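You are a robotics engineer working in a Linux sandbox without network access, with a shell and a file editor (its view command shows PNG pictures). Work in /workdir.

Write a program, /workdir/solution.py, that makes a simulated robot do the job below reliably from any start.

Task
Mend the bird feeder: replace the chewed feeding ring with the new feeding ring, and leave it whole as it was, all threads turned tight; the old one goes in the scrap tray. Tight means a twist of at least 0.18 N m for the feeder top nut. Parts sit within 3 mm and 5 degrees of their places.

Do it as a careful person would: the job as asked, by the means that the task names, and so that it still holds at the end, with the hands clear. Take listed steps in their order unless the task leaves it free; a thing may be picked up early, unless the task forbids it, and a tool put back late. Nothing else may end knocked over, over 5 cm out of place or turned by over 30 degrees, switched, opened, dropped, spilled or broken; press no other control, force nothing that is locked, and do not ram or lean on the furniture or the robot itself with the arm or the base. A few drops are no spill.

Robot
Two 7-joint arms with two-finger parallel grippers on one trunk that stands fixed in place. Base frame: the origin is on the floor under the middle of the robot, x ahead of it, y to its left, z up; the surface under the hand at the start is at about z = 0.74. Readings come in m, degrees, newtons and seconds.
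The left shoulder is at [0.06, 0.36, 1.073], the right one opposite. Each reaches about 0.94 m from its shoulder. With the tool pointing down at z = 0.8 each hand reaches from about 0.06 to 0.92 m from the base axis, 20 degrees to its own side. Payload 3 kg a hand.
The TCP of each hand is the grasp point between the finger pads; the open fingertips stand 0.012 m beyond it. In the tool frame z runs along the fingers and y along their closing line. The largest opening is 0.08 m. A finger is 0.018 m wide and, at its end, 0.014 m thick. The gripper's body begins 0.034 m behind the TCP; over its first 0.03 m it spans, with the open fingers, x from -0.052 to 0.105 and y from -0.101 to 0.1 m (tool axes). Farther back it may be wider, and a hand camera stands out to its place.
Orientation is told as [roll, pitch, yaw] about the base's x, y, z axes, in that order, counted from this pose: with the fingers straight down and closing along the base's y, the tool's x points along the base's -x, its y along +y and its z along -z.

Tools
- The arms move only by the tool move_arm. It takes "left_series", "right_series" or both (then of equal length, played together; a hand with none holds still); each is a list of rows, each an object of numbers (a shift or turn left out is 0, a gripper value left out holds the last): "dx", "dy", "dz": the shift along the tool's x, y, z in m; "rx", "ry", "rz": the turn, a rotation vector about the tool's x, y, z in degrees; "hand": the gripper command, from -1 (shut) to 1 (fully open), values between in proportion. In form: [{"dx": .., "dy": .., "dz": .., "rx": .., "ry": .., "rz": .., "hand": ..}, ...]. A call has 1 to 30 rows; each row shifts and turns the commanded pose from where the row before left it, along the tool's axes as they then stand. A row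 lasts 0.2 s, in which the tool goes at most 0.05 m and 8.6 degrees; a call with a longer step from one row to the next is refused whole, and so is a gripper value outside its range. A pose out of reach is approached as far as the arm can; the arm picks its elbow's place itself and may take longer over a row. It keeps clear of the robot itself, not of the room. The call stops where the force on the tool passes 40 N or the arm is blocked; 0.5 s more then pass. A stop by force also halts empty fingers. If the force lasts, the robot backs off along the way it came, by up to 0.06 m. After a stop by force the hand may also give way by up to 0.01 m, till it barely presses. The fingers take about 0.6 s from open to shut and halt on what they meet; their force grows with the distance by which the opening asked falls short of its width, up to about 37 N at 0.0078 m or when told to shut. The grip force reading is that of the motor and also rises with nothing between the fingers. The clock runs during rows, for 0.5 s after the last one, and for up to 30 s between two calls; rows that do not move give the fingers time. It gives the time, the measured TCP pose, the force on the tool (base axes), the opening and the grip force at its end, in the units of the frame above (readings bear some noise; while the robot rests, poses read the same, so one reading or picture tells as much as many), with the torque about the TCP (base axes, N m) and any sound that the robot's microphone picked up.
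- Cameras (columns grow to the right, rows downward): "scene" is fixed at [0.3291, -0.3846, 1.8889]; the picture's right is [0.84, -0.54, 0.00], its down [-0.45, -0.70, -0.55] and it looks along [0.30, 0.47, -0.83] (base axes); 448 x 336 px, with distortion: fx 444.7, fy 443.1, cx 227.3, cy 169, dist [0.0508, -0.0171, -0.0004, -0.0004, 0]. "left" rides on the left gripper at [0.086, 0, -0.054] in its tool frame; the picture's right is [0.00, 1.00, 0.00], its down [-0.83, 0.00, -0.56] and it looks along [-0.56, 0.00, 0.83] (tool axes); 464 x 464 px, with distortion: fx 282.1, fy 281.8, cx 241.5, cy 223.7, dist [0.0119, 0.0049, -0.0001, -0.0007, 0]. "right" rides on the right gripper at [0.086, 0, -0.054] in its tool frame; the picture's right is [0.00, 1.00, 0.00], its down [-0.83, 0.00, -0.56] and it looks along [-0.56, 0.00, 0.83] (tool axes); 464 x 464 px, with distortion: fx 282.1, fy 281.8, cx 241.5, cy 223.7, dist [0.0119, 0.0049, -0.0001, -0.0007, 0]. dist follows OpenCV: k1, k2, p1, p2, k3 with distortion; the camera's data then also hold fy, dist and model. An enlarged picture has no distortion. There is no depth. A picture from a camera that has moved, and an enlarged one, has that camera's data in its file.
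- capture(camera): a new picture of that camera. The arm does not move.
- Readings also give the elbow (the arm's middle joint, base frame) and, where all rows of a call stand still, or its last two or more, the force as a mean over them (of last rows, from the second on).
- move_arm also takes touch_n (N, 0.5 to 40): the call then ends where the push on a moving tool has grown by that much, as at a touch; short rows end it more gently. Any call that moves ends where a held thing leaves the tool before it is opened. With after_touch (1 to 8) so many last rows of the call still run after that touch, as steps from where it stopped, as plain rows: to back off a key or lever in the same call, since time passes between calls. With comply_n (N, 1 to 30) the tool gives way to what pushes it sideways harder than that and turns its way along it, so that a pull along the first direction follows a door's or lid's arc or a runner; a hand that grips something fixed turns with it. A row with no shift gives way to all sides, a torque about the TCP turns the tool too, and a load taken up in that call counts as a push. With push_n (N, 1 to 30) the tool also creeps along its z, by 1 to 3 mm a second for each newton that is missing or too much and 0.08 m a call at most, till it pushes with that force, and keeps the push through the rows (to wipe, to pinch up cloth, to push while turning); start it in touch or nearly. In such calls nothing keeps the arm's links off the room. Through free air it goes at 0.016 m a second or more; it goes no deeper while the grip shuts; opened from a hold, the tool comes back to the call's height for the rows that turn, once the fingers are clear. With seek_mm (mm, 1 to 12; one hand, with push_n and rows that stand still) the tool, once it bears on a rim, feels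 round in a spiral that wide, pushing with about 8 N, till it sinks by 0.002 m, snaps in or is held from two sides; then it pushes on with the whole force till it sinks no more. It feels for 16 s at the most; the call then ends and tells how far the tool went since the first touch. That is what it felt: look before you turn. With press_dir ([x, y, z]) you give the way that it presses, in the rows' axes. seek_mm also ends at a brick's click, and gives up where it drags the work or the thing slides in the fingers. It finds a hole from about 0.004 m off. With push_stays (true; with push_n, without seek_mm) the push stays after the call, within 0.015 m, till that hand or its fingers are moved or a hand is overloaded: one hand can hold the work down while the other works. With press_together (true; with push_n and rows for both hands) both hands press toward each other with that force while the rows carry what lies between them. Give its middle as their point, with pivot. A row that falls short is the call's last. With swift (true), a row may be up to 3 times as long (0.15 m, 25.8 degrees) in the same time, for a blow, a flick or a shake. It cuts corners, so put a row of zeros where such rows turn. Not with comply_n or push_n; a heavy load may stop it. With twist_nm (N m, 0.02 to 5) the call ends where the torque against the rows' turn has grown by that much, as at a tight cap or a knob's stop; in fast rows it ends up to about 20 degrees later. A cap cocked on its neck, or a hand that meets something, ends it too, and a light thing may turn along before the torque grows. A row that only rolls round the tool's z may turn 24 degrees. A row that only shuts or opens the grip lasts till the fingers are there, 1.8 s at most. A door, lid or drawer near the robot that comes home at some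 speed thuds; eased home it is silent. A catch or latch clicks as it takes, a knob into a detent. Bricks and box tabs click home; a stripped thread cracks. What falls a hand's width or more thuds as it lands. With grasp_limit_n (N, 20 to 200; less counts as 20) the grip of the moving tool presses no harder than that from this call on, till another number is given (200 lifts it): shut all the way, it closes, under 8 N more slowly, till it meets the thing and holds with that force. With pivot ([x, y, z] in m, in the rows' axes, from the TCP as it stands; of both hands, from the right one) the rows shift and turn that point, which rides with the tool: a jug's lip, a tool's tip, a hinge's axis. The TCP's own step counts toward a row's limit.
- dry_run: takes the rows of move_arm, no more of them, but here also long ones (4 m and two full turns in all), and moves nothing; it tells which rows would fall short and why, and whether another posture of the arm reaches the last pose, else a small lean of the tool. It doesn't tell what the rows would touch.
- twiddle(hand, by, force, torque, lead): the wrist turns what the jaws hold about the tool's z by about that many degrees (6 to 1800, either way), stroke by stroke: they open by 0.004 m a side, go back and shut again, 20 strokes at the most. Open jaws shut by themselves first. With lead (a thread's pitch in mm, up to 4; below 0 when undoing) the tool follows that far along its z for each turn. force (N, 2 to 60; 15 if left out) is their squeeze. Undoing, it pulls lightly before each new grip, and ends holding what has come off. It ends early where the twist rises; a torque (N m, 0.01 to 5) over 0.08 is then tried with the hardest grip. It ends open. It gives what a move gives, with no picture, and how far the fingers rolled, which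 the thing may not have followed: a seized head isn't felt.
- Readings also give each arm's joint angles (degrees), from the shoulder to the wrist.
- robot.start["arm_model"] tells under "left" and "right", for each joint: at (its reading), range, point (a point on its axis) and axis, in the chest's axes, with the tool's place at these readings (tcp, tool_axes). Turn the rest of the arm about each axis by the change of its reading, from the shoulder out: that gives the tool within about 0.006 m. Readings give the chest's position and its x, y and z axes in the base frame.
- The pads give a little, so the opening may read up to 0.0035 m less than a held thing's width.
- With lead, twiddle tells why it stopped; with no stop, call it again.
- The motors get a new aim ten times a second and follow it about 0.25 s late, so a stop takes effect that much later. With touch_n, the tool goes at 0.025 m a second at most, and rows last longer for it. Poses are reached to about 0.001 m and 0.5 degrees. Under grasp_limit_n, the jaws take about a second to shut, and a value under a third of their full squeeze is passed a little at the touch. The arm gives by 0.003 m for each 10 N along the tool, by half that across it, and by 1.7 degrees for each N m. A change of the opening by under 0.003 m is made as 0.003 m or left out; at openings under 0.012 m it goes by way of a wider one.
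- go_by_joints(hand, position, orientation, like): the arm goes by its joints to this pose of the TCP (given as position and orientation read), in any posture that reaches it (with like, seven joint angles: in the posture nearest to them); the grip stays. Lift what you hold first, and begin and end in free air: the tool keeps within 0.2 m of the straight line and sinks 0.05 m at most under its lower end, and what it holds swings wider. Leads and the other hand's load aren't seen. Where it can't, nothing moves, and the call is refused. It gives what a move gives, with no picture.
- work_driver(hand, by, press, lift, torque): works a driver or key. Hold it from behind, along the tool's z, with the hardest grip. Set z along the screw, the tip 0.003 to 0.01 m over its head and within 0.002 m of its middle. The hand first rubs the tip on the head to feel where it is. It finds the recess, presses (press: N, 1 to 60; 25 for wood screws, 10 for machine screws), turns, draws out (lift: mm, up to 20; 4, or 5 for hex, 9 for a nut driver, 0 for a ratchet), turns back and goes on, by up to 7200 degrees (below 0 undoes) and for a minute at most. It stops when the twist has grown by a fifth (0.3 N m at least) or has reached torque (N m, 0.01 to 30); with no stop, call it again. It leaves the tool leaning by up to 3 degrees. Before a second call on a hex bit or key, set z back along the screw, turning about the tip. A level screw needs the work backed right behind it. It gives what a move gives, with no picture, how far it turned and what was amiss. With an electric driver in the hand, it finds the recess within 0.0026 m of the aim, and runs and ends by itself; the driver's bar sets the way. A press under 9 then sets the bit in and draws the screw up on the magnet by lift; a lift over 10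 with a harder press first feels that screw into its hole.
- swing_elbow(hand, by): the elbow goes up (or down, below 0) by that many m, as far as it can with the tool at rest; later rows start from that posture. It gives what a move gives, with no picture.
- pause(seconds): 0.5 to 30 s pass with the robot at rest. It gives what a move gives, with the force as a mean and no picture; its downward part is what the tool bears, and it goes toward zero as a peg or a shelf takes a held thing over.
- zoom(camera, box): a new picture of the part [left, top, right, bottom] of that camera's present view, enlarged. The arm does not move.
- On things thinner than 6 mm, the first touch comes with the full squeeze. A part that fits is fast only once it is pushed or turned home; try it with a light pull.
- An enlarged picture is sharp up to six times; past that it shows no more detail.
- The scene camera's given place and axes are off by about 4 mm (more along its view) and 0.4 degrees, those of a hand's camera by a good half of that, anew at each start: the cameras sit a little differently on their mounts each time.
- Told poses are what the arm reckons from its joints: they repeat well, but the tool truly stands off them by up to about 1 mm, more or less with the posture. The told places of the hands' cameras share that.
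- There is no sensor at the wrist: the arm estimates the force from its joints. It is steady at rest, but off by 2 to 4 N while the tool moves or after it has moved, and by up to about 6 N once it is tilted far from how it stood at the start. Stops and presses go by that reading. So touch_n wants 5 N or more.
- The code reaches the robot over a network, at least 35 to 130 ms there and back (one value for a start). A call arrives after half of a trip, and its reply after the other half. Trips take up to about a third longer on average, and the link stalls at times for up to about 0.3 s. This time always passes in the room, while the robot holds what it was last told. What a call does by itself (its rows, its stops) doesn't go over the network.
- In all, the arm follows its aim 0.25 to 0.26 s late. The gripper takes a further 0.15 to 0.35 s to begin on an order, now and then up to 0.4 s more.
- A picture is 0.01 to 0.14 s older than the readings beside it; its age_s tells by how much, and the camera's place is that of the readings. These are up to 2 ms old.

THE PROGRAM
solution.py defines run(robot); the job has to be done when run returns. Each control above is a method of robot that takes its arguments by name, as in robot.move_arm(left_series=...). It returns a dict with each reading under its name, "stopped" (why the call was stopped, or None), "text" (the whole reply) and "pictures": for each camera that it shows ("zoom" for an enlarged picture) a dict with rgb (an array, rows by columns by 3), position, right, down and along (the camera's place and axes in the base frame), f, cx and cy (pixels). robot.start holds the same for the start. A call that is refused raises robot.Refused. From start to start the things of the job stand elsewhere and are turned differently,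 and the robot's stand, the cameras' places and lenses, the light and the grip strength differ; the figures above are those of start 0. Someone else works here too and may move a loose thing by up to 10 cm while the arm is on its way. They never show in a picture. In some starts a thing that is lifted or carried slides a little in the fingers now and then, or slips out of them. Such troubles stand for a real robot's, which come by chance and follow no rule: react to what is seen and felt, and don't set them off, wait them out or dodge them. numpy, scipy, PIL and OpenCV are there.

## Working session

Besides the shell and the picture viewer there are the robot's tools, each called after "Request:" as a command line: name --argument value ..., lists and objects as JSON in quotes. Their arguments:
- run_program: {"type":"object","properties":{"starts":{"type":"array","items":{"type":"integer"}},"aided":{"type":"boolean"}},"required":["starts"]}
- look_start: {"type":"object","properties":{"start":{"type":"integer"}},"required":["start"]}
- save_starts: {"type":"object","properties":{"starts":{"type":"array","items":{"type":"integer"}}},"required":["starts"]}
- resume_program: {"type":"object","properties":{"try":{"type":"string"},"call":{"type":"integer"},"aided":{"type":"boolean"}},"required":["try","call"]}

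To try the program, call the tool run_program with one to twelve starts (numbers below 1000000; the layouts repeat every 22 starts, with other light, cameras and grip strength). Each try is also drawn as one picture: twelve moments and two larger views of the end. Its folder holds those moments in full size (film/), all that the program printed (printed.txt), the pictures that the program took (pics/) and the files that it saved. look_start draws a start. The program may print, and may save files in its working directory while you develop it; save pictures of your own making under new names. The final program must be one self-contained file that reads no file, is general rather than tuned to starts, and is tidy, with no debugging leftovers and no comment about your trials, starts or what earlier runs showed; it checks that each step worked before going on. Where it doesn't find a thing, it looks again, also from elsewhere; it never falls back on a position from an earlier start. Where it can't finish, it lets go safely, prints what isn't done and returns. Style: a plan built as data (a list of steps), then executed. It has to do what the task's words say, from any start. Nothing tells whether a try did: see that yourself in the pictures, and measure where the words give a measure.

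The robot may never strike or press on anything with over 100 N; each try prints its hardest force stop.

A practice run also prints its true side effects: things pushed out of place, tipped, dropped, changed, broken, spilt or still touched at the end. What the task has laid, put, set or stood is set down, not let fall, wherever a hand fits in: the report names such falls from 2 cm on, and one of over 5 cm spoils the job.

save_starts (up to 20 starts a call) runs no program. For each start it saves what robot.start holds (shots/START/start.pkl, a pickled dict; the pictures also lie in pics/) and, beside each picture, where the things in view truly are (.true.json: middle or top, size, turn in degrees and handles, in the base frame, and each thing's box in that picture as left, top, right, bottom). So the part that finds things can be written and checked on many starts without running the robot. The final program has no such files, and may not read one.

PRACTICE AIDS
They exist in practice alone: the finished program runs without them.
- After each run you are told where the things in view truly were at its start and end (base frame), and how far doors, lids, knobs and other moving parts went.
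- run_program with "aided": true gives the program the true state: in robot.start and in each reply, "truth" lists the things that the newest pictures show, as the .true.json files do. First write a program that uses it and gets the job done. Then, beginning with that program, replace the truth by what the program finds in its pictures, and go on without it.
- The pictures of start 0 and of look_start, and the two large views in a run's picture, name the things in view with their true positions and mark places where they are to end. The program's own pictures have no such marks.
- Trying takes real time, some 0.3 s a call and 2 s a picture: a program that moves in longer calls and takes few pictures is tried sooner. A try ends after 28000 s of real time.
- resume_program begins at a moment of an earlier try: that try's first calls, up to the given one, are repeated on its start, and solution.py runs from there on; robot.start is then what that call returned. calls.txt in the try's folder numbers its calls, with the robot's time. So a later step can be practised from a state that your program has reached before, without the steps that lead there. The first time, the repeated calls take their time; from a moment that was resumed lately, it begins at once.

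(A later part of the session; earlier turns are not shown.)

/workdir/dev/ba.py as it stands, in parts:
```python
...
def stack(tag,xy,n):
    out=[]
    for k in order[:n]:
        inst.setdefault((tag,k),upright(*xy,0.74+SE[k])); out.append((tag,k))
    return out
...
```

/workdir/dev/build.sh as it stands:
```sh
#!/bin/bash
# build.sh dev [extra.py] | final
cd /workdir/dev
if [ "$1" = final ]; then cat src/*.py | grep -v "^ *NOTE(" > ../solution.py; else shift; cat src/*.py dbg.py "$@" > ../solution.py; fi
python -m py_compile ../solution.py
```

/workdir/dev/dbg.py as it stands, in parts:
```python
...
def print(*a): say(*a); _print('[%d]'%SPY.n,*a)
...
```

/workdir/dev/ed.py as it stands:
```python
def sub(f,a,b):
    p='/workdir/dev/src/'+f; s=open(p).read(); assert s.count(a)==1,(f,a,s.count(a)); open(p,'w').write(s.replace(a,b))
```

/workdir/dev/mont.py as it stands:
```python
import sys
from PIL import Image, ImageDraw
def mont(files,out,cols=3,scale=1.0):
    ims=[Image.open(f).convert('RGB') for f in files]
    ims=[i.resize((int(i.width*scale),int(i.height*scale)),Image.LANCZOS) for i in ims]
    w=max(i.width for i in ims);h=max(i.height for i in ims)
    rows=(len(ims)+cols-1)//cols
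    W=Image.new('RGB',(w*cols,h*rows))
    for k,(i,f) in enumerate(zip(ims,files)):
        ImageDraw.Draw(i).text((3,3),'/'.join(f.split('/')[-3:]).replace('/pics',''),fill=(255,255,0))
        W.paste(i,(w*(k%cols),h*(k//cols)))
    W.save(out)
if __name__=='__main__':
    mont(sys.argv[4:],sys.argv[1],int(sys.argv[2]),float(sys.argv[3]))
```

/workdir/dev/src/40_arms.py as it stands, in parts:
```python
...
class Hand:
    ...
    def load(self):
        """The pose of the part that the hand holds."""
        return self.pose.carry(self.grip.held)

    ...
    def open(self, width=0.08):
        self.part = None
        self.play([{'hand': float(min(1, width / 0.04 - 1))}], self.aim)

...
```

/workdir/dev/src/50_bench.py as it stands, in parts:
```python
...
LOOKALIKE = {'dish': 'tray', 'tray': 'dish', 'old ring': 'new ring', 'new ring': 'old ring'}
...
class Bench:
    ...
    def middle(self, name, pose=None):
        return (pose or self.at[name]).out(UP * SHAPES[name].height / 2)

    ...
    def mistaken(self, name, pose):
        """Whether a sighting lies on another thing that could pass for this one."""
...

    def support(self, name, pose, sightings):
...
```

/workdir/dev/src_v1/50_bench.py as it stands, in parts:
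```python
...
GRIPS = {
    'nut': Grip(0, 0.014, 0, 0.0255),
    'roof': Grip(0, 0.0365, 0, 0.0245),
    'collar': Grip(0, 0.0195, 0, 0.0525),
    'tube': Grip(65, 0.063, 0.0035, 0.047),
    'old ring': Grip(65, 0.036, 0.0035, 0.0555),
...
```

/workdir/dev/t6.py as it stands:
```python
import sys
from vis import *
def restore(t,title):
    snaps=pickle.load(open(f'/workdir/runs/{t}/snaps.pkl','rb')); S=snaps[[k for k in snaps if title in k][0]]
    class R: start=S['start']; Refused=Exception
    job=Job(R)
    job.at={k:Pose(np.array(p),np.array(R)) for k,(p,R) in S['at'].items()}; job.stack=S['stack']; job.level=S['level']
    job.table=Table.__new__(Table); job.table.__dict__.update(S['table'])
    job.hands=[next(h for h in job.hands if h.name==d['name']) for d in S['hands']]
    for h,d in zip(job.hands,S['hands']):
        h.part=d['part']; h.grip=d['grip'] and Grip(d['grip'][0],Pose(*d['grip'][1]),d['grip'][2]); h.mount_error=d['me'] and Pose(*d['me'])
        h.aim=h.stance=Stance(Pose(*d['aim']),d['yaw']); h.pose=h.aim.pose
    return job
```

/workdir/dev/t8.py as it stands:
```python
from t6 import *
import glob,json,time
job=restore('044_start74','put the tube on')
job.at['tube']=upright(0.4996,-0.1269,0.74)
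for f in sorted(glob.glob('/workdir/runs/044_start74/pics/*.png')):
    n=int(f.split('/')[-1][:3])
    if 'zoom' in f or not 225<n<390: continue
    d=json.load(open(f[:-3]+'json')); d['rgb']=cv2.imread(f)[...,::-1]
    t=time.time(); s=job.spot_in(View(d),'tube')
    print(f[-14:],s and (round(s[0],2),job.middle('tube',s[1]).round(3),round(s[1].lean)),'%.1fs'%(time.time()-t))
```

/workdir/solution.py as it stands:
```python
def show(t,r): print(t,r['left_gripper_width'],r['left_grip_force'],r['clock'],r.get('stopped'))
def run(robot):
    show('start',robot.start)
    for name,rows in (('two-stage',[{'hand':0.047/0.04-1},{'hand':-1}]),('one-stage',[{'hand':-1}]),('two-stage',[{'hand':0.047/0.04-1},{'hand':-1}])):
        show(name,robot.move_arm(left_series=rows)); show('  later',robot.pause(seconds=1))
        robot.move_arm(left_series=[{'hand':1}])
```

```bash
cd /workdir/dev; cat > p.py <<'E'
from ed import sub
sub('50_bench.py',"""        rivals = [other for other in self.at if other != name and other not in self.stack[1:]
                  and (other == LOOKALIKE.get(name) or SHAPES[name].clear and other in GRIPS)]
        return any(np.linalg.norm(self.middle(name, pose) - self.middle(other)) < 1.2 * SHAPES[other].radius
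                   for other in rivals)
""","""        loose = [other for other in GRIPS if other != name and other not in self.stack]
        return any(np.linalg.norm((self.middle(name, pose) - self.middle(other))[:2]) < 1.2 * SHAPES[other].radius
                   for other in (loose if SHAPES[name].clear else [LOOKALIKE.get(name)]) if other in self.at)
""")
E
python p.py; python t8.py | head -3; nproc; ls ../runs | grep -E "^(044|035)_" | xargs -P 4 -n 3 timeout 550 python t5.py 2>&1 | sort
```

```text
s/230_left.png (np.float64(0.41), array([ 0.473, -0.194,  0.765]), 90) 1.6s
s/233_left.png (np.float64(0.36), array([ 0.476, -0.196,  0.765]), 90) 1.6s
s/235_left.png (np.float64(0.42), array([ 0.473, -0.199,  0.766]), 90) 1.6s
2
035_start17 | dish [-1. -3.] 2.99 false 0 | new ring [ 2. -3.] 2.47 false 0 | tray [-3. -0.] 3.39 false 0
035_start22 | dish [-0. -1.] 2.82 false 0.51 | new ring [-1.  1.] 1.88 false 0 | tray [-5.  2.] 1.91 false 0
035_start23 | dish [-1. -0.] 1.81 false 0.15 | new ring [ 1. -2.] 3.14 false 0 | tray [-1.  3.] 3.03 false 0
035_start24 | dish [2. 2.] 2.48 false 0.29 | new ring [2. 1.] 2.45 false 0 | tray [-2. -0.] 2.69 false 0
035_start25 | dish [-2.  3.] 3.30 false 0 | new ring [1. 2.] 2.53 false 0.89 | tray [-1. -6.] 3.20 false 0
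035_start28 | dish [3. 1.] 2.44 false 0 | new ring [-4. -3.] 2.39 false 0.19 | tray [ 4. -1.] 2.83 false 0
035_start29 | dish [-4.  4.] 2.63 false 0 | new ring [-1.  0.] 2.54 false 0 | tray [-2. -0.] 2.50 false 0
035_start30 | dish [2. 3.] 2.72 false 0 | new ring [2. 5.] 2.36 false 0 | tray [-6.  8.] 3.54 false 0
035_start33 | dish [ 0. -3.] 3.12 false 0 | new ring [ 5. -4.] 2.94 false 0.15 | tray [-2.  4.] 3.09 false 0
035_start34 | dish [1. 2.] 3.83 false 0.3 | new ring [2. 4.] 3.35 false 0 | tray [1. 4.] 2.45 false 0
035_start37 | dish [-2. -2.] 2.82 false 0 | new ring [-2. -2.] 2.86 false 0 | tray [-3.  1.] 2.67 false 0
035_start38 | dish [-3. -2.] 2.31 false 0 | new ring [1. 3.] 2.08 false 0 | tray [-3. -2.] 3.01 false 0
044_start66 | dish [-0. -1.] 2.46 false 0 | new ring [3. 1.] 1.71 false 0 | tray [-2. -1.] 2.22 false 0
044_start67 | dish [1. 1.] 2.37 false 0 | new ring [1. 1.] 3.22 false 0 | tray [-2.  0.] 3.93 false 0
044_start68 | dish [2. 5.] 2.54 false 0.24 | new ring [ 0. -3.] 2.80 false 0 | tray [-2. -1.] 3.24 false 0
044_start69 | dish [ 1. -7.] 3.22 false 0.17 | new ring [ 5. -7.] 2.76 false 0 | tray [-2.  2.] 2.40 false 0
044_start72 | dish [-3. -3.] 2.44 false 0 | new ring [-2. -4.] 2.38 false 0.16 | tray [-2.  1.] 2.72 false 0
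044_start73 | dish [-3. -5.] 2.50 false 0 | new ring [0. 1.] 2.55 false 0 | tray [-2.  3.] 2.56 false 0
044_start74 | dish [ 4. -3.] 2.73 false 0 | new ring [6. 0.] 2.51 false 0 | tray [2. 1.] 3.79 false 0
044_start76 | dish [-1.  3.] 2.74 false 0.25 | new ring [1. 1.] 2.34 false 0 | tray [-7.  0.] 3.04 false 0
044_start77 | dish [-1.  1.] 3.30 false 0 | new ring [-1.  0.] 2.44 false 0 | tray [-1.  1.] 2.92 false 1.47
044_start78 | dish [-0. -4.] 3.80 false 0.25 | new ring [ 2. -2.] 3.37 false 0 | tray [-5. -1.] 2.94 false 0
044_start79 | dish [0. 3.] 3.02 false 0.13 | new ring [1. 1.] 2.50 false 0.29 | tray [-3. -1.] 2.66 false 0
044_start81 | dish [-3. -3.] 2.38 false 0 | new ring [-0. -5.] 2.30 false 0 | tray [-3.  1.] 2.52 false 0
```

```bash
cd /workdir/dev; python mkdrop.py 044_start74:193:1 && ./build.sh dev res.py
```

```text
044_start74 193 put the tube on tube
```

Request:
resume_program --try "044_start74" --call 193 --aided true

```text
start 74: the program ran to its end; ended at 419 s after 47 calls; force stops 0; side effects: none; picture: runs/046_start74/film.png
truly, at the start (base frame, m): bird feeder dish middle [0.682, 0.072, 0.821], turned -121.0 degrees; new feeding ring middle [0.73, 0.269, 0.758], turned -106.0 degrees; seed tube middle [0.682, 0.072, 0.816], turned -121.0 degrees; feeder roof middle [0.682, 0.072, 0.868], turned -121.0 degrees; feeder top nut middle [0.682, 0.072, 0.902], turned -121.0 degrees; chewed feeding ring middle [0.682, 0.072, 0.766], turned -121.0 degrees; feeder scrap top [0.7, -0.18, 0.744], turned -90.0 degrees; scrap tray middle [0.7, -0.18, 0.755], turned -90.0 degrees; bird feeder leaflet middle [0.974, 0.253, 0.873], turned -88.0 degrees
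truly, at the end (base frame, m): bird feeder dish middle [0.681, 0.071, 0.821], turned -121.0 degrees; new feeding ring middle [0.682, 0.071, 0.766], turned -105.0 degrees; seed tube middle [0.682, 0.071, 0.816], turned 65.0 degrees; tube collar middle [0.541, -0.03, 0.749], turned -122.0 degrees; feeder roof middle [0.54, 0.23, 0.762], turned -125.0 degrees; feeder top nut middle [0.521, 0.069, 0.752], turned -19.0 degrees; chewed feeding ring middle [0.6, 0.39, 0.758], turned -121.0 degrees; feeder scrap top [0.7, -0.18, 0.744], turned -90.0 degrees; scrap tray middle [0.7, -0.18, 0.755], turned -90.0 degrees; bird feeder leaflet middle [0.974, 0.253, 0.873], turned -88.0 degrees
[240] The feeder is mended and the chewed ring is in the scrap tray.
```

```bash
cd /workdir; ls runs | grep -E "start(4|5|9|14|26|27|31|36)$" | tr '\n' ' '; echo; cat dev/xj.py | head -120; python - <<'E'
import json,glob,numpy as np
for n in range(22):
    T={}
    for f in glob.glob(f'/workdir/shots/{n}/pics/*.true.json'):
        j=json.load(open(f))
        for t in (j if isinstance(j,list) else j.get('things',j)): T[t['name']]=t
    d,r=T.get('bird feeder dish'),T.get('new feeding ring')
    if d and r: print(n,'dist %.1f'%(1000*np.linalg.norm(np.subtract(d['centre'],r['centre'])[:2])),r['centre'],r.get('tilt'),r['yaw'],'dish',d['centre'],d.get('tilt'),d['yaw'], 'bearing %.0f'%np.degrees(np.arctan2(r['centre'][1]-d['centre'][1],r['centre'][0]-d['centre'][0])))
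E
```

```text
008_start14 008_start4 008_start5 008_start9 016_start14 016_start4 016_start5 016_start9 017_start14 017_start5 017_start9 023_start5 024_start14 024_start4 024_start5 024_start9 025_start5 026_start5 027_start5 028_start5 029_start5 030_start4 031_start14 032_start4 033_start14 034_start26 034_start27 034_start31 034_start36 
def rel(job,hand,tag,pic=False):
    v=hand.look()
    d,r=SPY.truth['bird feeder dish'],SPY.truth['new feeding ring']
    c=np.array(r['centre'])-d['centre']
    say('REL %-14s'%tag,'ring c',r['centre'],'r %.1f'%(np.hypot(*c[:2])*1000),'brg-yaw %.0f'%(np.degrees(np.arctan2(c[1],c[0]))-d['yaw']),'tilt',r['tilt'],'dyaw',r['yaw']-d['yaw'],'| dish',d['centre'],d['tilt'],d['yaw'],'| F',hand.force,'T',hand.torque,'w',hand.opening)
def grab(job,hand,grip=RING_FROM_ABOVE,flip=None):
    name='new ring'
    job.examine(hand,name)
    ring=job.at[name]; out=unit((ring.p-job.at['dish'].p)*[1,1,0]); brg=np.degrees(np.arctan2(out[1],out[0]))
    for yaw in ([brg,brg-180,brg+180] if flip is None else [brg+flip]):
        st=grip.stance(ring,yaw)
        gap=job.clearance(st.pose.out(hand_points(0.08)),[name]); say('yaw',yaw,'gap',gap,job.in_reach(hand,st,0.1))
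        if gap>0.002 and job.in_reach(hand,st,0.1): break
    job.come_to(name,Approach(0,hand,grip,st))
    hand.shut(name,grip)
    return out
def about(st,point,vec):
    R=spin(np.radians(vec)); return Stance(Pose(point+R@(st.pose.p-point),R@st.pose.R),yaw_of(R@st.pose.R,st.yaw))
def hold_down(job,force=20):
    h=job.hands[1]; dish=job.at['dish']
    to=unit((h.arm.points[0]-dish.p)*[1,1,0]); b0=np.degrees(np.arctan2(to[1],to[0]))
    h.play([{'hand':-1}],h.aim)
    for db in (0,15,-15,30):
        b=np.radians(b0+db); p=dish.p+around(0.058,0.0225,b)
        for yaw in (b0+db,b0+db+360):
            s=plain(*p,yaw,50)
            pts=s.pose.out(hand_points(0)); re=h.arm.reach(s)
            say('hold',db,yaw,re and re[0],job.clearance(pts,['dish']),pts[:,2].min(),s.pose.axis)
            if re and re[0]>3: break
        else: continue
        break
    job.travel(h,s.shifted(UP*0.03))
    h.go(s.shifted(-UP*0.006),step=0.003,touch_n=6)
    h.play([{}]*10,h.aim,push_n=force,press_dir=(-UP@h.pose.R).tolist(),push_stays=True)
    return h
def neck(job,hand,height=0.0375):
    job.examine(hand,'new ring'); ring=job.at['new ring']; out=unit((ring.p-job.at['dish'].p)*[1,1,0]); brg=np.degrees(np.arctan2(out[1],out[0]))
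    grip=Grip.standing(0,height,0,0.0255)
    yaw=(brg+90+90)%180-90
    job.come_to('roof',Approach(0,hand,grip,grip.stance(job.at['roof'],yaw))); hand.shut('roof',grip)
    return out
0 dist 132.1 [0.847, 0.286, 0.758] 0 -97.0 dish [0.716, 0.303, 0.821] 0 -157.0 bearing -7
1 dist 115.2 [0.607, 0.166, 0.758] 0 -62.0 dish [0.718, 0.135, 0.821] 0 -45.0 bearing 164
2 dist 113.0 [0.594, 0.347, 0.758] 0 -106.0 dish [0.579, 0.235, 0.821] 0 -134.0 bearing 82
3 dist 317.8 [0.796, 0.336, 0.758] 0 -100.0 dish [0.605, 0.082, 0.821] 0 -135.0 bearing 53
4 dist 69.6 [0.645, 0.223, 0.77] 20 -121.0 dish [0.62, 0.288, 0.821] 0 -168.0 bearing -69
5 dist 93.1 [0.586, 0.361, 0.766] 20 -100.0 dish [0.591, 0.268, 0.823] 2 -111.0 bearing 93
6 dist 343.1 [0.587, 0.307, 0.758] 0 -93.0 dish [0.483, -0.02, 0.821] 0 -128.0 bearing 72
7 dist 178.5 [0.579, 0.42, 0.758] 0 -74.0 dish [0.642, 0.253, 0.821] 0 -71.0 bearing 111
8 dist 202.8 [0.73, 0.269, 0.758] 0 -106.0 dish [0.682, 0.072, 0.821] 0 -121.0 bearing 76
9 dist 92.2 [0.687, 0.278, 0.766] 19 -94.0 dish [0.707, 0.188, 0.822] 1 -71.0 bearing 103
10 dist 245.9 [0.721, 0.284, 0.758] 0 -94.0 dish [0.663, 0.045, 0.821] 0 -137.0 bearing 76
11 dist 194.9 [0.691, 0.298, 0.758] 0 -91.0 dish [0.594, 0.129, 0.821] 0 -106.0 bearing 60
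12 dist 323.1 [0.774, 0.275, 0.758] 0 -87.0 dish [0.723, -0.044, 0.821] 0 -114.0 bearing 81
13 dist 141.2 [0.671, 0.237, 0.758] 0 -116.0 dish [0.533, 0.207, 0.821] 0 -175.0 bearing 12
14 dist 92.3 [0.637, 0.473, 0.766] 19 -71.0 dish [0.644, 0.381, 0.822] 1 -80.0 bearing 94
15 dist 172.7 [0.784, 0.298, 0.758] 0 -117.0 dish [0.71, 0.142, 0.821] 0 -109.0 bearing 65
16 dist 329.6 [0.794, 0.398, 0.758] 0 -99.0 dish [0.739, 0.073, 0.821] 0 -99.0 bearing 80
17 dist 325.6 [0.653, 0.344, 0.758] 0 -99.0 dish [0.524, 0.045, 0.821] 0 -124.0 bearing 67
18 dist 180.2 [0.85, 0.2, 0.758] 0 -112.0 dish [0.684, 0.13, 0.821] 0 -159.0 bearing 23
19 dist 337.2 [0.79, 0.454, 0.758] 0 -84.0 dish [0.731, 0.122, 0.821] 0 -84.0 bearing 80
20 dist 238.8 [0.775, 0.295, 0.758] 0 -99.0 dish [0.665, 0.083, 0.821] 0 -114.0 bearing 63
21 dist 245.8 [0.576, 0.362, 0.758] 0 -79.0 dish [0.66, 0.131, 0.821] 0 -68.0 bearing 110
```

```bash
cd /workdir/dev; for r in 034_start26 034_start27 034_start31; do ls ../runs/$r/pics | grep zoom.png | head -60 | tr '\n' ' '; echo; grep -n "exam new ring" ../runs/$r/log.txt | head -2 | cut -c1-200; done; for r in 030_start4 032_start4 031_start14 033_start14 025_start5 026_start5 028_start5 029_start5; do echo == $r; grep REL ../runs/$r/log.txt | cut -c1-210 | sed 's/  */ /g' | awk 'NR<=2 || NR%4==0' | head -9; done
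```

```text
029_zoom.png 031_zoom.png 034_zoom.png 036_zoom.png 039_zoom.png 041_zoom.png 047_zoom.png 072_zoom.png 096_zoom.png 104_zoom.png 106_zoom.png 113_zoom.png 115_zoom.png 117_zoom.png 124_zoom.png 127_zoom.png 133_zoom.png 136_zoom.png 138_zoom.png 145_zoom.png 147_zoom.png 154_zoom.png 165_zoom.png 167_zoom.png 169_zoom.png 172_zoom.png 174_zoom.png 
59:[144 244s] exam new ring left cam [ 2.5 -0.5  0.5] [0.6493 0.2109 0.7559] axis [ 0.2488 -0.2784  0.9277] lean 21.9 [('22', [0.82, 0.89, 0.92, 0.92]), ('158', [0.61, 0.74, 0.79, 0.86])] err [-0.2 -0
029_zoom.png 031_zoom.png 034_zoom.png 036_zoom.png 039_zoom.png 041_zoom.png 047_zoom.png 070_zoom.png 091_zoom.png 106_zoom.png 109_zoom.png 115_zoom.png 118_zoom.png 120_zoom.png 127_zoom.png 129_zoom.png 136_zoom.png 138_zoom.png 140_zoom.png 147_zoom.png 149_zoom.png 156_zoom.png 168_zoom.png 170_zoom.png 172_zoom.png 175_zoom.png 177_zoom.png 200_zoom.png 203_zoom.png 205_zoom.png 207_zoom.png 219_zoom.png 221_zoom.png 223_zoom.png 225_zoom.png 228_zoom.png 
59:[146 248s] exam new ring left cam [-0.6  1.4  2.1] [0.586  0.355  0.7515] axis [-0.1202  0.3789  0.9176] lean 23.4 [('23', [0.83, 0.83, 0.91, 0.95]), ('157', [0.66, 0.81, 0.82, 0.84])] err [-0.1 -0
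72:[175 300s] exam new ring left cam [-0.6  1.4  2.1] [0.6073 0.3207 0.7517] axis [0.0413 0.4017 0.9148] lean 23.8 [('24', [0.83, 0.87, 0.88, 0.9]), ('156', [0.7, 0.84, 0.85, 0.86])] err [-0.  -0.1  1
029_zoom.png 031_zoom.png 034_zoom.png 036_zoom.png 039_zoom.png 041_zoom.png 047_zoom.png 076_zoom.png 100_zoom.png 107_zoom.png 110_zoom.png 116_zoom.png 119_zoom.png 121_zoom.png 128_zoom.png 130_zoom.png 137_zoom.png 139_zoom.png 141_zoom.png 148_zoom.png 150_zoom.png 157_zoom.png 169_zoom.png 171_zoom.png 173_zoom.png 176_zoom.png 178_zoom.png 
59:[147 253s] exam new ring left cam [ 3.3 -1.  -1.8] [0.5807 0.1455 0.7551] axis [-0.398  -0.1466  0.9056] lean 25.1 [('25', [0.73, 0.74, 0.78, 0.78]), ('155', [0.71, 0.73, 0.73, 0.78])] err [ 0.5 -0
== 030_start4
[47 86s] REL gripped ring c [0.645, 0.22, 0.772] r 71.5 brg-yaw 99 tilt 22 dyaw 51.0 | dish [0.62, 0.287, 0.821] 0 -169.0 | F [-0.8 2.3 0.3] T [-0.05 0.26 0.08] w 0.0251
[49 88s] REL tip 10 ring c [0.649, 0.206, 0.77] r 69.9 brg-yaw 97 tilt 31 dyaw 63.0 | dish [0.626, 0.272, 0.831] 9 -168.0 | F [-0.2 0.4 -8.6] T [-0.28 0.3 0.08] w 0.025
[53 93s] REL tip 30 ring c [0.658, 0.185, 0.773] r 53.5 brg-yaw 97 tilt 49 dyaw 76.0 | dish [0.639, 0.235, 0.855] 27 -166.0 | F [ 2.5 -1.3 -14.5] T [-0.95 0.2 0.14] w 0.0251
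[62 100s] REL back 30 ring c [0.652, 0.182, 0.774] r 55.1 brg-yaw 95 tilt 50 dyaw 73.0 | dish [0.641, 0.236, 0.855] 28 -173.0 | F [ 2.5 -1.1 -17.6] T [-0.81 0.16 0.06] w 0.0251
[70 109s] REL open ring c [0.647, 0.206, 0.777] r 87.6 brg-yaw 99 tilt 26 dyaw 87.0 | dish [0.622, 0.29, 0.821] 0 -172.0 | F [ 1.6 -1.7 0.6] T [ 0.12 0.28 -0.02] w 0.0795
== 032_start4
== 031_start14
[47 83s] REL gripped ring c [0.637, 0.475, 0.766] r 94.3 brg-yaw 173 tilt 19 dyaw 5.0 | dish [0.644, 0.381, 0.823] 1 -79.0 | F [-2.6 -1. -0.7] T [ 0.23 -0.12 -0.06] w 0.0273
[49 85s] REL tip 10 ring c [0.638, 0.488, 0.773] r 87.1 brg-yaw 172 tilt 25 dyaw 1.0 | dish [0.643, 0.401, 0.839] 5 -79.0 | F [ -0.9 -0.7 -21.5] T [ 0.32 -0.05 0.08] w 0.0273
[53 90s] REL tip 30 ring c [0.638, 0.51, 0.776] r 65.1 brg-yaw 170 tilt 41 dyaw 0.0 | dish [0.641, 0.445, 0.863] 21 -77.0 | F [ -2.1 -2.4 -20.9] T [ 0.92 -0.08 0.07] w 0.0276
[61 97s] REL press 3 ring c [0.639, 0.532, 0.77] r 78.0 brg-yaw 168 tilt 32 dyaw -1.0 | dish [0.641, 0.454, 0.845] 12 -77.0 | F [-1.8 -1.6 2. ] T [ 2.22 -0.05 0.05] w 0.0295
[69 104s] REL press 7 ring c [0.645, 0.555, 0.767] r 90.1 brg-yaw 167 tilt 22 dyaw 1.0 | dish [0.641, 0.465, 0.826] 3 -80.0 | F [-1.4 -1.9 5.1] T [3.14 0.22 0.37] w 0.0335
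== 033_start14
== 025_start5
[145 246s] REL gripped ring c [0.582, 0.362, 0.767] r 93.5 brg-yaw 204 tilt 23 dyaw 11.0 | dish [0.592, 0.269, 0.823] 1 -108.0 | F [-3. 2.5 0.3] T [-0.19 -0.31 -0.42] w 0.0562
[147 248s] REL pulled ring c [0.581, 0.365, 0.771] r 95.2 brg-yaw 204 tilt 22 dyaw 11.0 | dish [0.596, 0.271, 0.824] 3 -105.0 | F [-2.2 0.7 -8.8] T [-0.26 -0.65 -0.45] w 0.0562
[151 309s] REL waited ring c [0.584, 0.365, 0.767] r 94.1 brg-yaw 204 tilt 24 dyaw 11.0 | dish [0.608, 0.274, 0.822] 1 -99.0 | F [-0.3 0.3 0.5] T [-0.23 -0.59 -0.1 ] w 0.0554
[163 330s] REL out 10 ring c [0.582, 0.366, 0.768] r 93.9 brg-yaw 205 tilt 25 dyaw 11.0 | dish [0.605, 0.275, 0.822] 1 -101.0 | F [-1.6 -1. 6.3] T [ 0.05 -0.89 -0.39] w 0.0558
[173 346s] REL open ring c [0.586, 0.35, 0.768] r 93.7 brg-yaw 204 tilt 25 dyaw 11.0 | dish [0.604, 0.258, 0.822] 1 -103.0 | F [-0.2 1.8 0.7] T [ 0.02 -0.21 -0.06] w 0.08
== 026_start5
== 028_start5
[47 86s] REL gripped ring c [0.586, 0.362, 0.766] r 93.1 brg-yaw 204 tilt 20 dyaw 11.0 | dish [0.591, 0.269, 0.823] 2 -111.0 | F [-1.3 -0.9 0.2] T [-0.05 -0.16 -0.02] w 0.0257
[49 88s] REL tip 0 ring c [0.589, 0.363, 0.766] r 93.1 brg-yaw 204 tilt 19 dyaw 11.0 | dish [0.593, 0.27, 0.823] 1 -112.0 | F [-3.2 1.7 24.2] T [ 0. -0.21 -0.17] w 0.0257
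[53 93s] REL tip 6 ring c [0.589, 0.376, 0.767] r 92.1 brg-yaw 203 tilt 22 dyaw 10.0 | dish [0.593, 0.284, 0.822] 1 -111.0 | F [-1.7 -4.1 24.9] T [ 1.22 -0.01 0.08] w 0.0261
[61 103s] REL tip 8 ring c [0.588, 0.386, 0.767] r 92.1 brg-yaw 204 tilt 21 dyaw 12.0 | dish [0.593, 0.294, 0.821] 0 -111.0 | F [-0.2 7.8 19.7] T [ 0.87 -0.18 0.12] w 0.0265
== 029_start5
[47 86s] REL gripped ring c [0.585, 0.362, 0.766] r 93.2 brg-yaw 205 tilt 20 dyaw 11.0 | dish [0.591, 0.269, 0.823] 2 -111.0 | F [-1.4 0.2 -2.5] T [-0.01 -0.27 0.14] w 0.0257
[49 88s] REL tip 10 ring c [0.586, 0.373, 0.769] r 85.1 brg-yaw 204 tilt 27 dyaw 10.0 | dish [0.591, 0.288, 0.837] 6 -111.0 | F [ -0.7 0.9 -12.9] T [ 0.84 -0.28 0.03] w 0.0257
[53 92s] REL tip 30 ring c [0.582, 0.383, 0.774] r 56.4 brg-yaw 210 tilt 47 dyaw 9.0 | dish [0.589, 0.327, 0.869] 27 -113.0 | F [ -0.3 1.3 -18.2] T [ 0.86 -0.17 -0.16] w 0.0261
[61 98s] REL press 3 ring c [0.578, 0.384, 0.773] r 57.1 brg-yaw 212 tilt 48 dyaw 9.0 | dish [0.589, 0.328, 0.865] 26 -111.0 | F [-2.1 -3.7 7.1] T [1.23 0.34 0.04] w 0.0261
[69 104s] REL press 7 ring c [0.576, 0.387, 0.772] r 60.2 brg-yaw 213 tilt 47 dyaw 9.0 | dish [0.592, 0.329, 0.863] 25 -108.0 | F [ 1.2 -6. 32.7] T [ 1.63 0.57 -0.02] w 0.0261
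[77 112s] REL back 0 ring c [0.575, 0.361, 0.767] r 94.2 brg-yaw 206 tilt 21 dyaw 10.0 | dish [0.59, 0.268, 0.823] 1 -107.0 | F [ 0. 1.8 -16.3] T [-0.01 -0.13 -0.04] w 0.0257
```

```bash
cd /workdir/dev; python mont.py m.png 4 1.0 ../runs/034_start26/pics/{165,167,169,172}_zoom.png ../runs/034_start27/pics/{168,170,172,175}_zoom.png ../runs/034_start31/pics/{169,171,173,176}_zoom.png
```

```text
(no output)
```

View /workdir/dev/m.png

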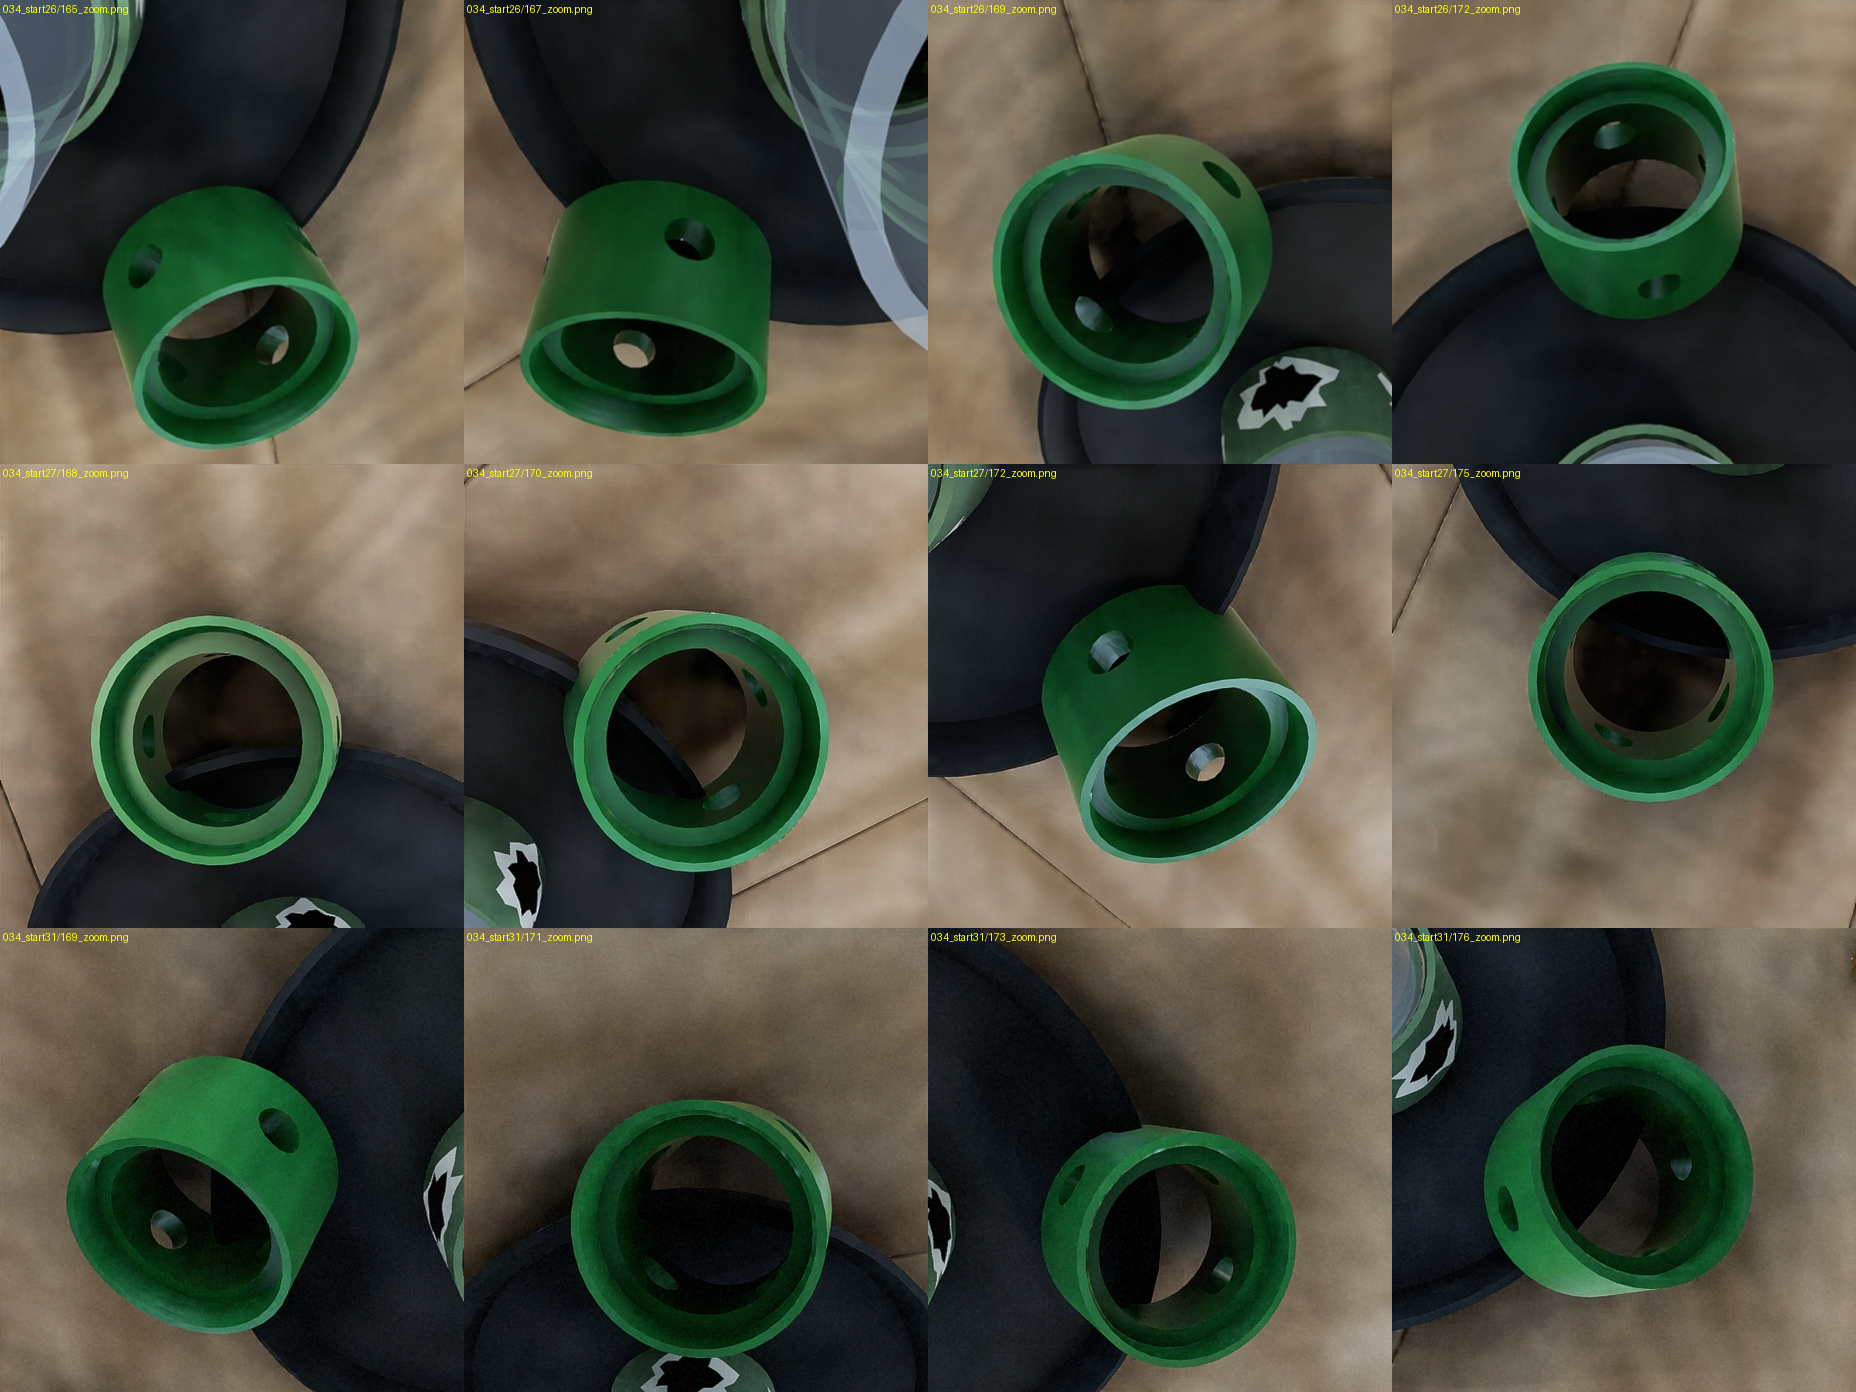

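```bash
cd /workdir/runs; for r in 026_start5 027_start5 032_start4 033_start14; do echo "=== $r"; sed -n '/^def rel/,$p' $r/solution.py | sed -n '/^def \(exp\|run\|test\|trial\)/,$p' | head -40; cut -c1-230 $r/log.txt | sed 's/  */ /g' | tail -22; done
```

```text
=== 026_start5
def exp(job):
    hand=job.hands[0]; job.examine(hand,'new ring'); m=job.middle('new ring')
    for yaw,tilt in ((140,75),(110,75),(80,70),(175,70),(40,60),(-30,60),(-60,60),(-100,50),(0,0),(90,0),(-90,0)):
        for back,up in ((0.07,0.03),(0.1,0.05),(0.13,0.07),(0.16,0.1)):
            s=plain(*(m+UP*up),yaw,tilt); s=s.shifted(-s.pose.axis*back)
            if job.can_stand(hand,s):
                job.travel(hand,s); hand.look(m+around(0.04,0.0,CIRCLE)-UP*0.008); say(yaw,tilt,back); break
PLAN[:]=[('exp',exp)]
[131 0s] STEP exp cpu 0
[139 232s] exam new ring left cam [ 1.5 0.3 -1.6] [0.5841 0.3558 0.7512] axis [-0.1216 0.3767 0.9183] lean 23.3 [('23', [0.58, 0.88, 0.92, 0.93]), ('158', [0.36, 0.6, 0.73, 0.79])] err [-1.1 0.6 0.7] tilt 23 yaw -99.0
[141 241s] 140 75 0.07
[143 242s] 110 75 0.07
[145 244s] 80 70 0.07
[147 246s] 40 60 0.07
[149 252s] -100 50 0.16
[151 256s] 0 0 0.1
[153 260s] 90 0 0.07
[155 266s] -90 0 0.07
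[155 266s] The feeder is mended and the chewed ring is in the scrap tray.
=== 027_start5
def exp(job):
    global VERBOSE
    hand=job.hands[0]; out=grab(job,hand,Grip.standing(0,0.021,0,0.0555)); VERBOSE=True
    rel(job,hand,'gripped')
    hold_down(job,25)
    tan=np.cross(UP,out); ax=hand.load.axis; s0=hand.aim; c=hand.load.out(UP*0.003)
    rel(job,hand,'held down')
    for amp in (5,-5,10,-10,20,-20,0):
        hand.go(about(s0,c,ax*amp).shifted(ax*0.002),turn=4,touch_n=35); rel(job,hand,'twist %d'%amp)
    hand.go(s0.shifted(ax*0.015),step=0.003,touch_n=30); rel(job,hand,'pull')
    hand.go(s0,step=0.002,touch_n=30); rel(job,hand,'back')
    hand.open(); rel(job,hand,'open')
PLAN[:]=[('exp',exp)]; TRIES=1
[152 267s] REL held down ring c [0.583, 0.361, 0.767] r 93.5 brg-yaw 204 tilt 22 dyaw 12.0 | dish [0.593, 0.268, 0.822] 1 -108.0 | F [-1.3 1.9 0.5] T [-0.29 -0.36 0.01] w 0.0554
[153 268s] mv l [0.5814 0.3658 0.7689] yaw -81 d [-0.7 0.8 -2.6] F [ 2.4 4.1 -3.5] T [ 0.12 -0.78 0.29] w 0.0558 {'touch_n': 35} 
[154 268s] REL twist 5 ring c [0.583, 0.36, 0.767] r 92.5 brg-yaw 204 tilt 22 dyaw 12.0 | dish [0.593, 0.268, 0.822] 1 -108.0 | F [ 2.4 4.1 -3.5] T [ 0.12 -0.78 0.29] w 0.0558
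[155 269s] mv l [0.5819 0.3611 0.7707] yaw -91 d [-0.3 -3.7 -0.9] F [ 0.2 -2.6 -7.9] T [-0.06 -1.11 -0.13] w 0.0546 {'touch_n': 35} 
[156 269s] REL twist -5 ring c [0.582, 0.361, 0.767] r 93.6 brg-yaw 205 tilt 22 dyaw 12.0 | dish [0.593, 0.268, 0.822] 1 -108.0 | F [ 0.2 -2.6 -7.9] T [-0.06 -1.11 -0.13] w 0.0546
[157 271s] mv l [0.584 0.3686 0.772 ] yaw -75 d [1.9 3.6 0.5] F [ 4.6 1.3 -10.2] T [ 0.37 -0.8 0.63] w 0.0554 {'touch_n': 35} 
[158 271s] REL twist 10 ring c [0.586, 0.36, 0.772] r 94.3 brg-yaw 204 tilt 21 dyaw 11.0 | dish [0.594, 0.266, 0.824] 2 -109.0 | F [ 4.6 1.3 -10.2] T [ 0.37 -0.8 0.63] w 0.0554
[159 274s] mv l [0.5821 0.3692 0.7732] yaw -96 d [-0.2 4.4 1.6] F [ 5. 10.4 -13.4] T [ 0.02 -0.39 0.33] w 0.0534 {'touch_n': 35} 
[160 274s] REL twist -10 ring c [0.58, 0.355, 0.774] r 96.2 brg-yaw 203 tilt 23 dyaw 10.0 | dish [0.574, 0.259, 0.825] 3 -117.0 | F [ 5. 10.4 -13.4] T [ 0.02 -0.39 0.33] w 0.0534
[161 277s] mv l [0.5817 0.3695 0.7724] yaw -67 d [-0.2 4.4 1. ] F [ 5.1 17.7 -11. ] T [ 0.32 -0.21 0.34] w 0.0304 {'touch_n': 35} 
[161 277s] Trouble: the new ring slipped out of the fingers.
[161 277s] spot new ring [0.54 0.45 0.7409]
[162 278s] mv l [0.5819 0.3728 0.7776] yaw -66 d [ 41.9 -77.2 -14.3] F [ 1.3 7.8 -7.4] T [-0.01 -0.11 0.12] w 0.0 stopped in row 2 (left hand): the held thing left the tool; 
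[163 279s] mv l [0.5828 0.3705 0.7778] yaw -66 d [ 0.9 -2.3 36.9] F [0.8 2.2 0.9] T [-0.05 -0.1 -0.03] w 0.0 {'touch_n': 6} stopped in row 2 (left hand): TOUCH; the commanded pose now lies on the row's line, as far along as the
[164 280s] mv l [0.5814 0.3697 0.7778] yaw -66 d [-1.4 -0.8 0. ] F [-0.5 1.8 0.9] T [ 0. -0.21 -0.02] w 0.08 
[165 281s] mv l [0.5817 0.3703 0.7974] yaw -66 d [-1.1 -0.2 -0.4] F [-0.1 1.5 -0.1] T [-0.15 -0.23 0.05] w 0.08 
[166 285s] mv l [0.3614 0.4611 1.0403] yaw -0 d [ 1.4 1.1 -0.6] F [-1.8 0.9 0.1] T [-0.04 -0.29 0.06] w 0.08 
[167 286s] mv r [0.5531 0.2259 0.7632] yaw 230 d [ 3.4 -3.9 0.3] F [ 8. -8. 26.7] T [0.35 0.7 0.12] w 0.0788 
[168 287s] mv r [0.5483 0.228 0.7693] yaw 230 d [ -4.8 2.1 -13.9] F [ 4.5 -1.4 -0.6] T [0.28 0.49 0.08] w 0.08 
[169 294s] mv r [ 0.3793 -0.3974 1.0175] yaw 22 d [ 1.6 -1.9 -1.3] F [2.5 0.2 0.6] T [0.11 0.42 0.05] w 0.08 
[170 295s] mv r [ 0.3616 -0.4617 1.0393] yaw 0 d [ 1.6 -1.7 -1.6] F [3. 0.6 0.7] T [0.01 0.34 0.08] w 0.08 
[170 295s] Not done: exp.
=== 032_start4
def exp(job):
    hand=job.hands[0]; out=grab(job,hand,Grip.standing(0,0.023,0,0.0555))
    tan=np.cross(UP,out); ax=hand.load.axis; s0=hand.aim; c=hand.load.out(UP*0.003)
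    rel(job,hand,'gripped')
    s1=s0.shifted(UP*0.008); c1=c+UP*0.008
    hand.go(s1,step=0.003); rel(job,hand,'pulled')
    for amp in (15,-15,30,-30,45,-45,0):
        hand.go(about(s1,c1,UP*amp),turn=6); rel(job,hand,'twist %d'%amp)
    hand.go(s1.shifted(UP*0.015),step=0.003); rel(job,hand,'pull')
    hand.go(s0,step=0.003,touch_n=20); rel(job,hand,'back')
    hand.open(); rel(job,hand,'open')
PLAN[:]=[('exp',exp)]; TRIES=1
[30 0s] STEP exp cpu 0
[39 68s] exam new ring left cam [ 2. -0.2 -2.1] [0.6433 0.2269 0.7552] axis [ 0.1316 -0.339 0.9316] lean 21.3 [('21', [0.0, 0.91, 0.92, 0.94]), ('20', [0.0, 0.41, 0.56, 0.68]), ('162', [0.0, 0.53, 0.64, 0.74]), ('160', [0.0, 0.
[39 68s] yaw -69.65625865830114 gap 0.0 True
[39 68s] yaw -249.65625865830114 gap 0.0 False
[39 68s] yaw 110.34374134169886 gap 0.0 True
[41 79s] seen new ring [0.6428 0.2272 0.7549] lean 21.4 0.82/0.97 err [ 0.2 -0.9 0.7] tilt 22 yaw -118.0
[43 82s] mv l [0.6489 0.2154 0.8009] yaw 111 d [ 4.2 -3.2 24.2] F [ 2.4 -1.1 1.3] T [0.13 0.29 0.1 ] w 0.08 {'touch_n': 9} stopped in row 4 (left hand): TOUCH; the commanded pose now lies on the row's line, as far along as the 
[45 85s] Trouble: the fingers did not get the new ring.
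[48 92s] mv l [0.358 0.4602 1.0386] yaw -0 d [-2. 0.2 -2.4] F [ 2. -0.5 1.1] T [0.1 0.32 0. ] w 0.08 
[50 94s] Not done: exp.
=== 033_start14
def exp(job):
    hand=job.hands[0]; out=grab(job,hand,Grip.standing(0,0.023,0,0.0555))
    tan=np.cross(UP,out); ax=hand.load.axis; s0=hand.aim; c=hand.load.out(UP*0.003)
    rel(job,hand,'gripped')
    s1=s0.shifted(UP*0.008); c1=c+UP*0.008
    hand.go(s1,step=0.003); rel(job,hand,'pulled')
    for amp in (15,-15,30,-30,45,-45,0):
        hand.go(about(s1,c1,UP*amp),turn=6); rel(job,hand,'twist %d'%amp)
    hand.go(s1.shifted(UP*0.015),step=0.003); rel(job,hand,'pull')
    hand.go(s0,step=0.003,touch_n=20); rel(job,hand,'back')
    hand.open(); rel(job,hand,'open')
PLAN[:]=[('exp',exp)]; TRIES=1
[30 0s] STEP exp cpu 0
[39 65s] exam new ring left cam [-0.1 1.3 1.8] [0.6383 0.4673 0.7497] axis [-0.0497 0.3191 0.9464] lean 18.8 [('19', [0.77, 0.84, 0.91, 0.95]), ('19', [0.74, 0.89, 0.89, 0.95]), ('161', [0.34, 0.71, 0.71, 0.72]), ('162', [0.4,
[39 65s] yaw 93.89643736409778 gap 0.0 True
[39 65s] yaw -86.10356263590222 gap 0.0 True
[39 65s] yaw 273.8964373640978 gap 0.0 False
[40 76s] mv l [0.6277 0.5158 0.8918] yaw 179 d [-7.7 30. 60.4] F [-1.6 -0.1 -1. ] T [-0.04 -0.17 0.12] w 0.08 
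[40 76s] Trouble: the left arm does not reach.
[45 85s] Not done: exp.
```

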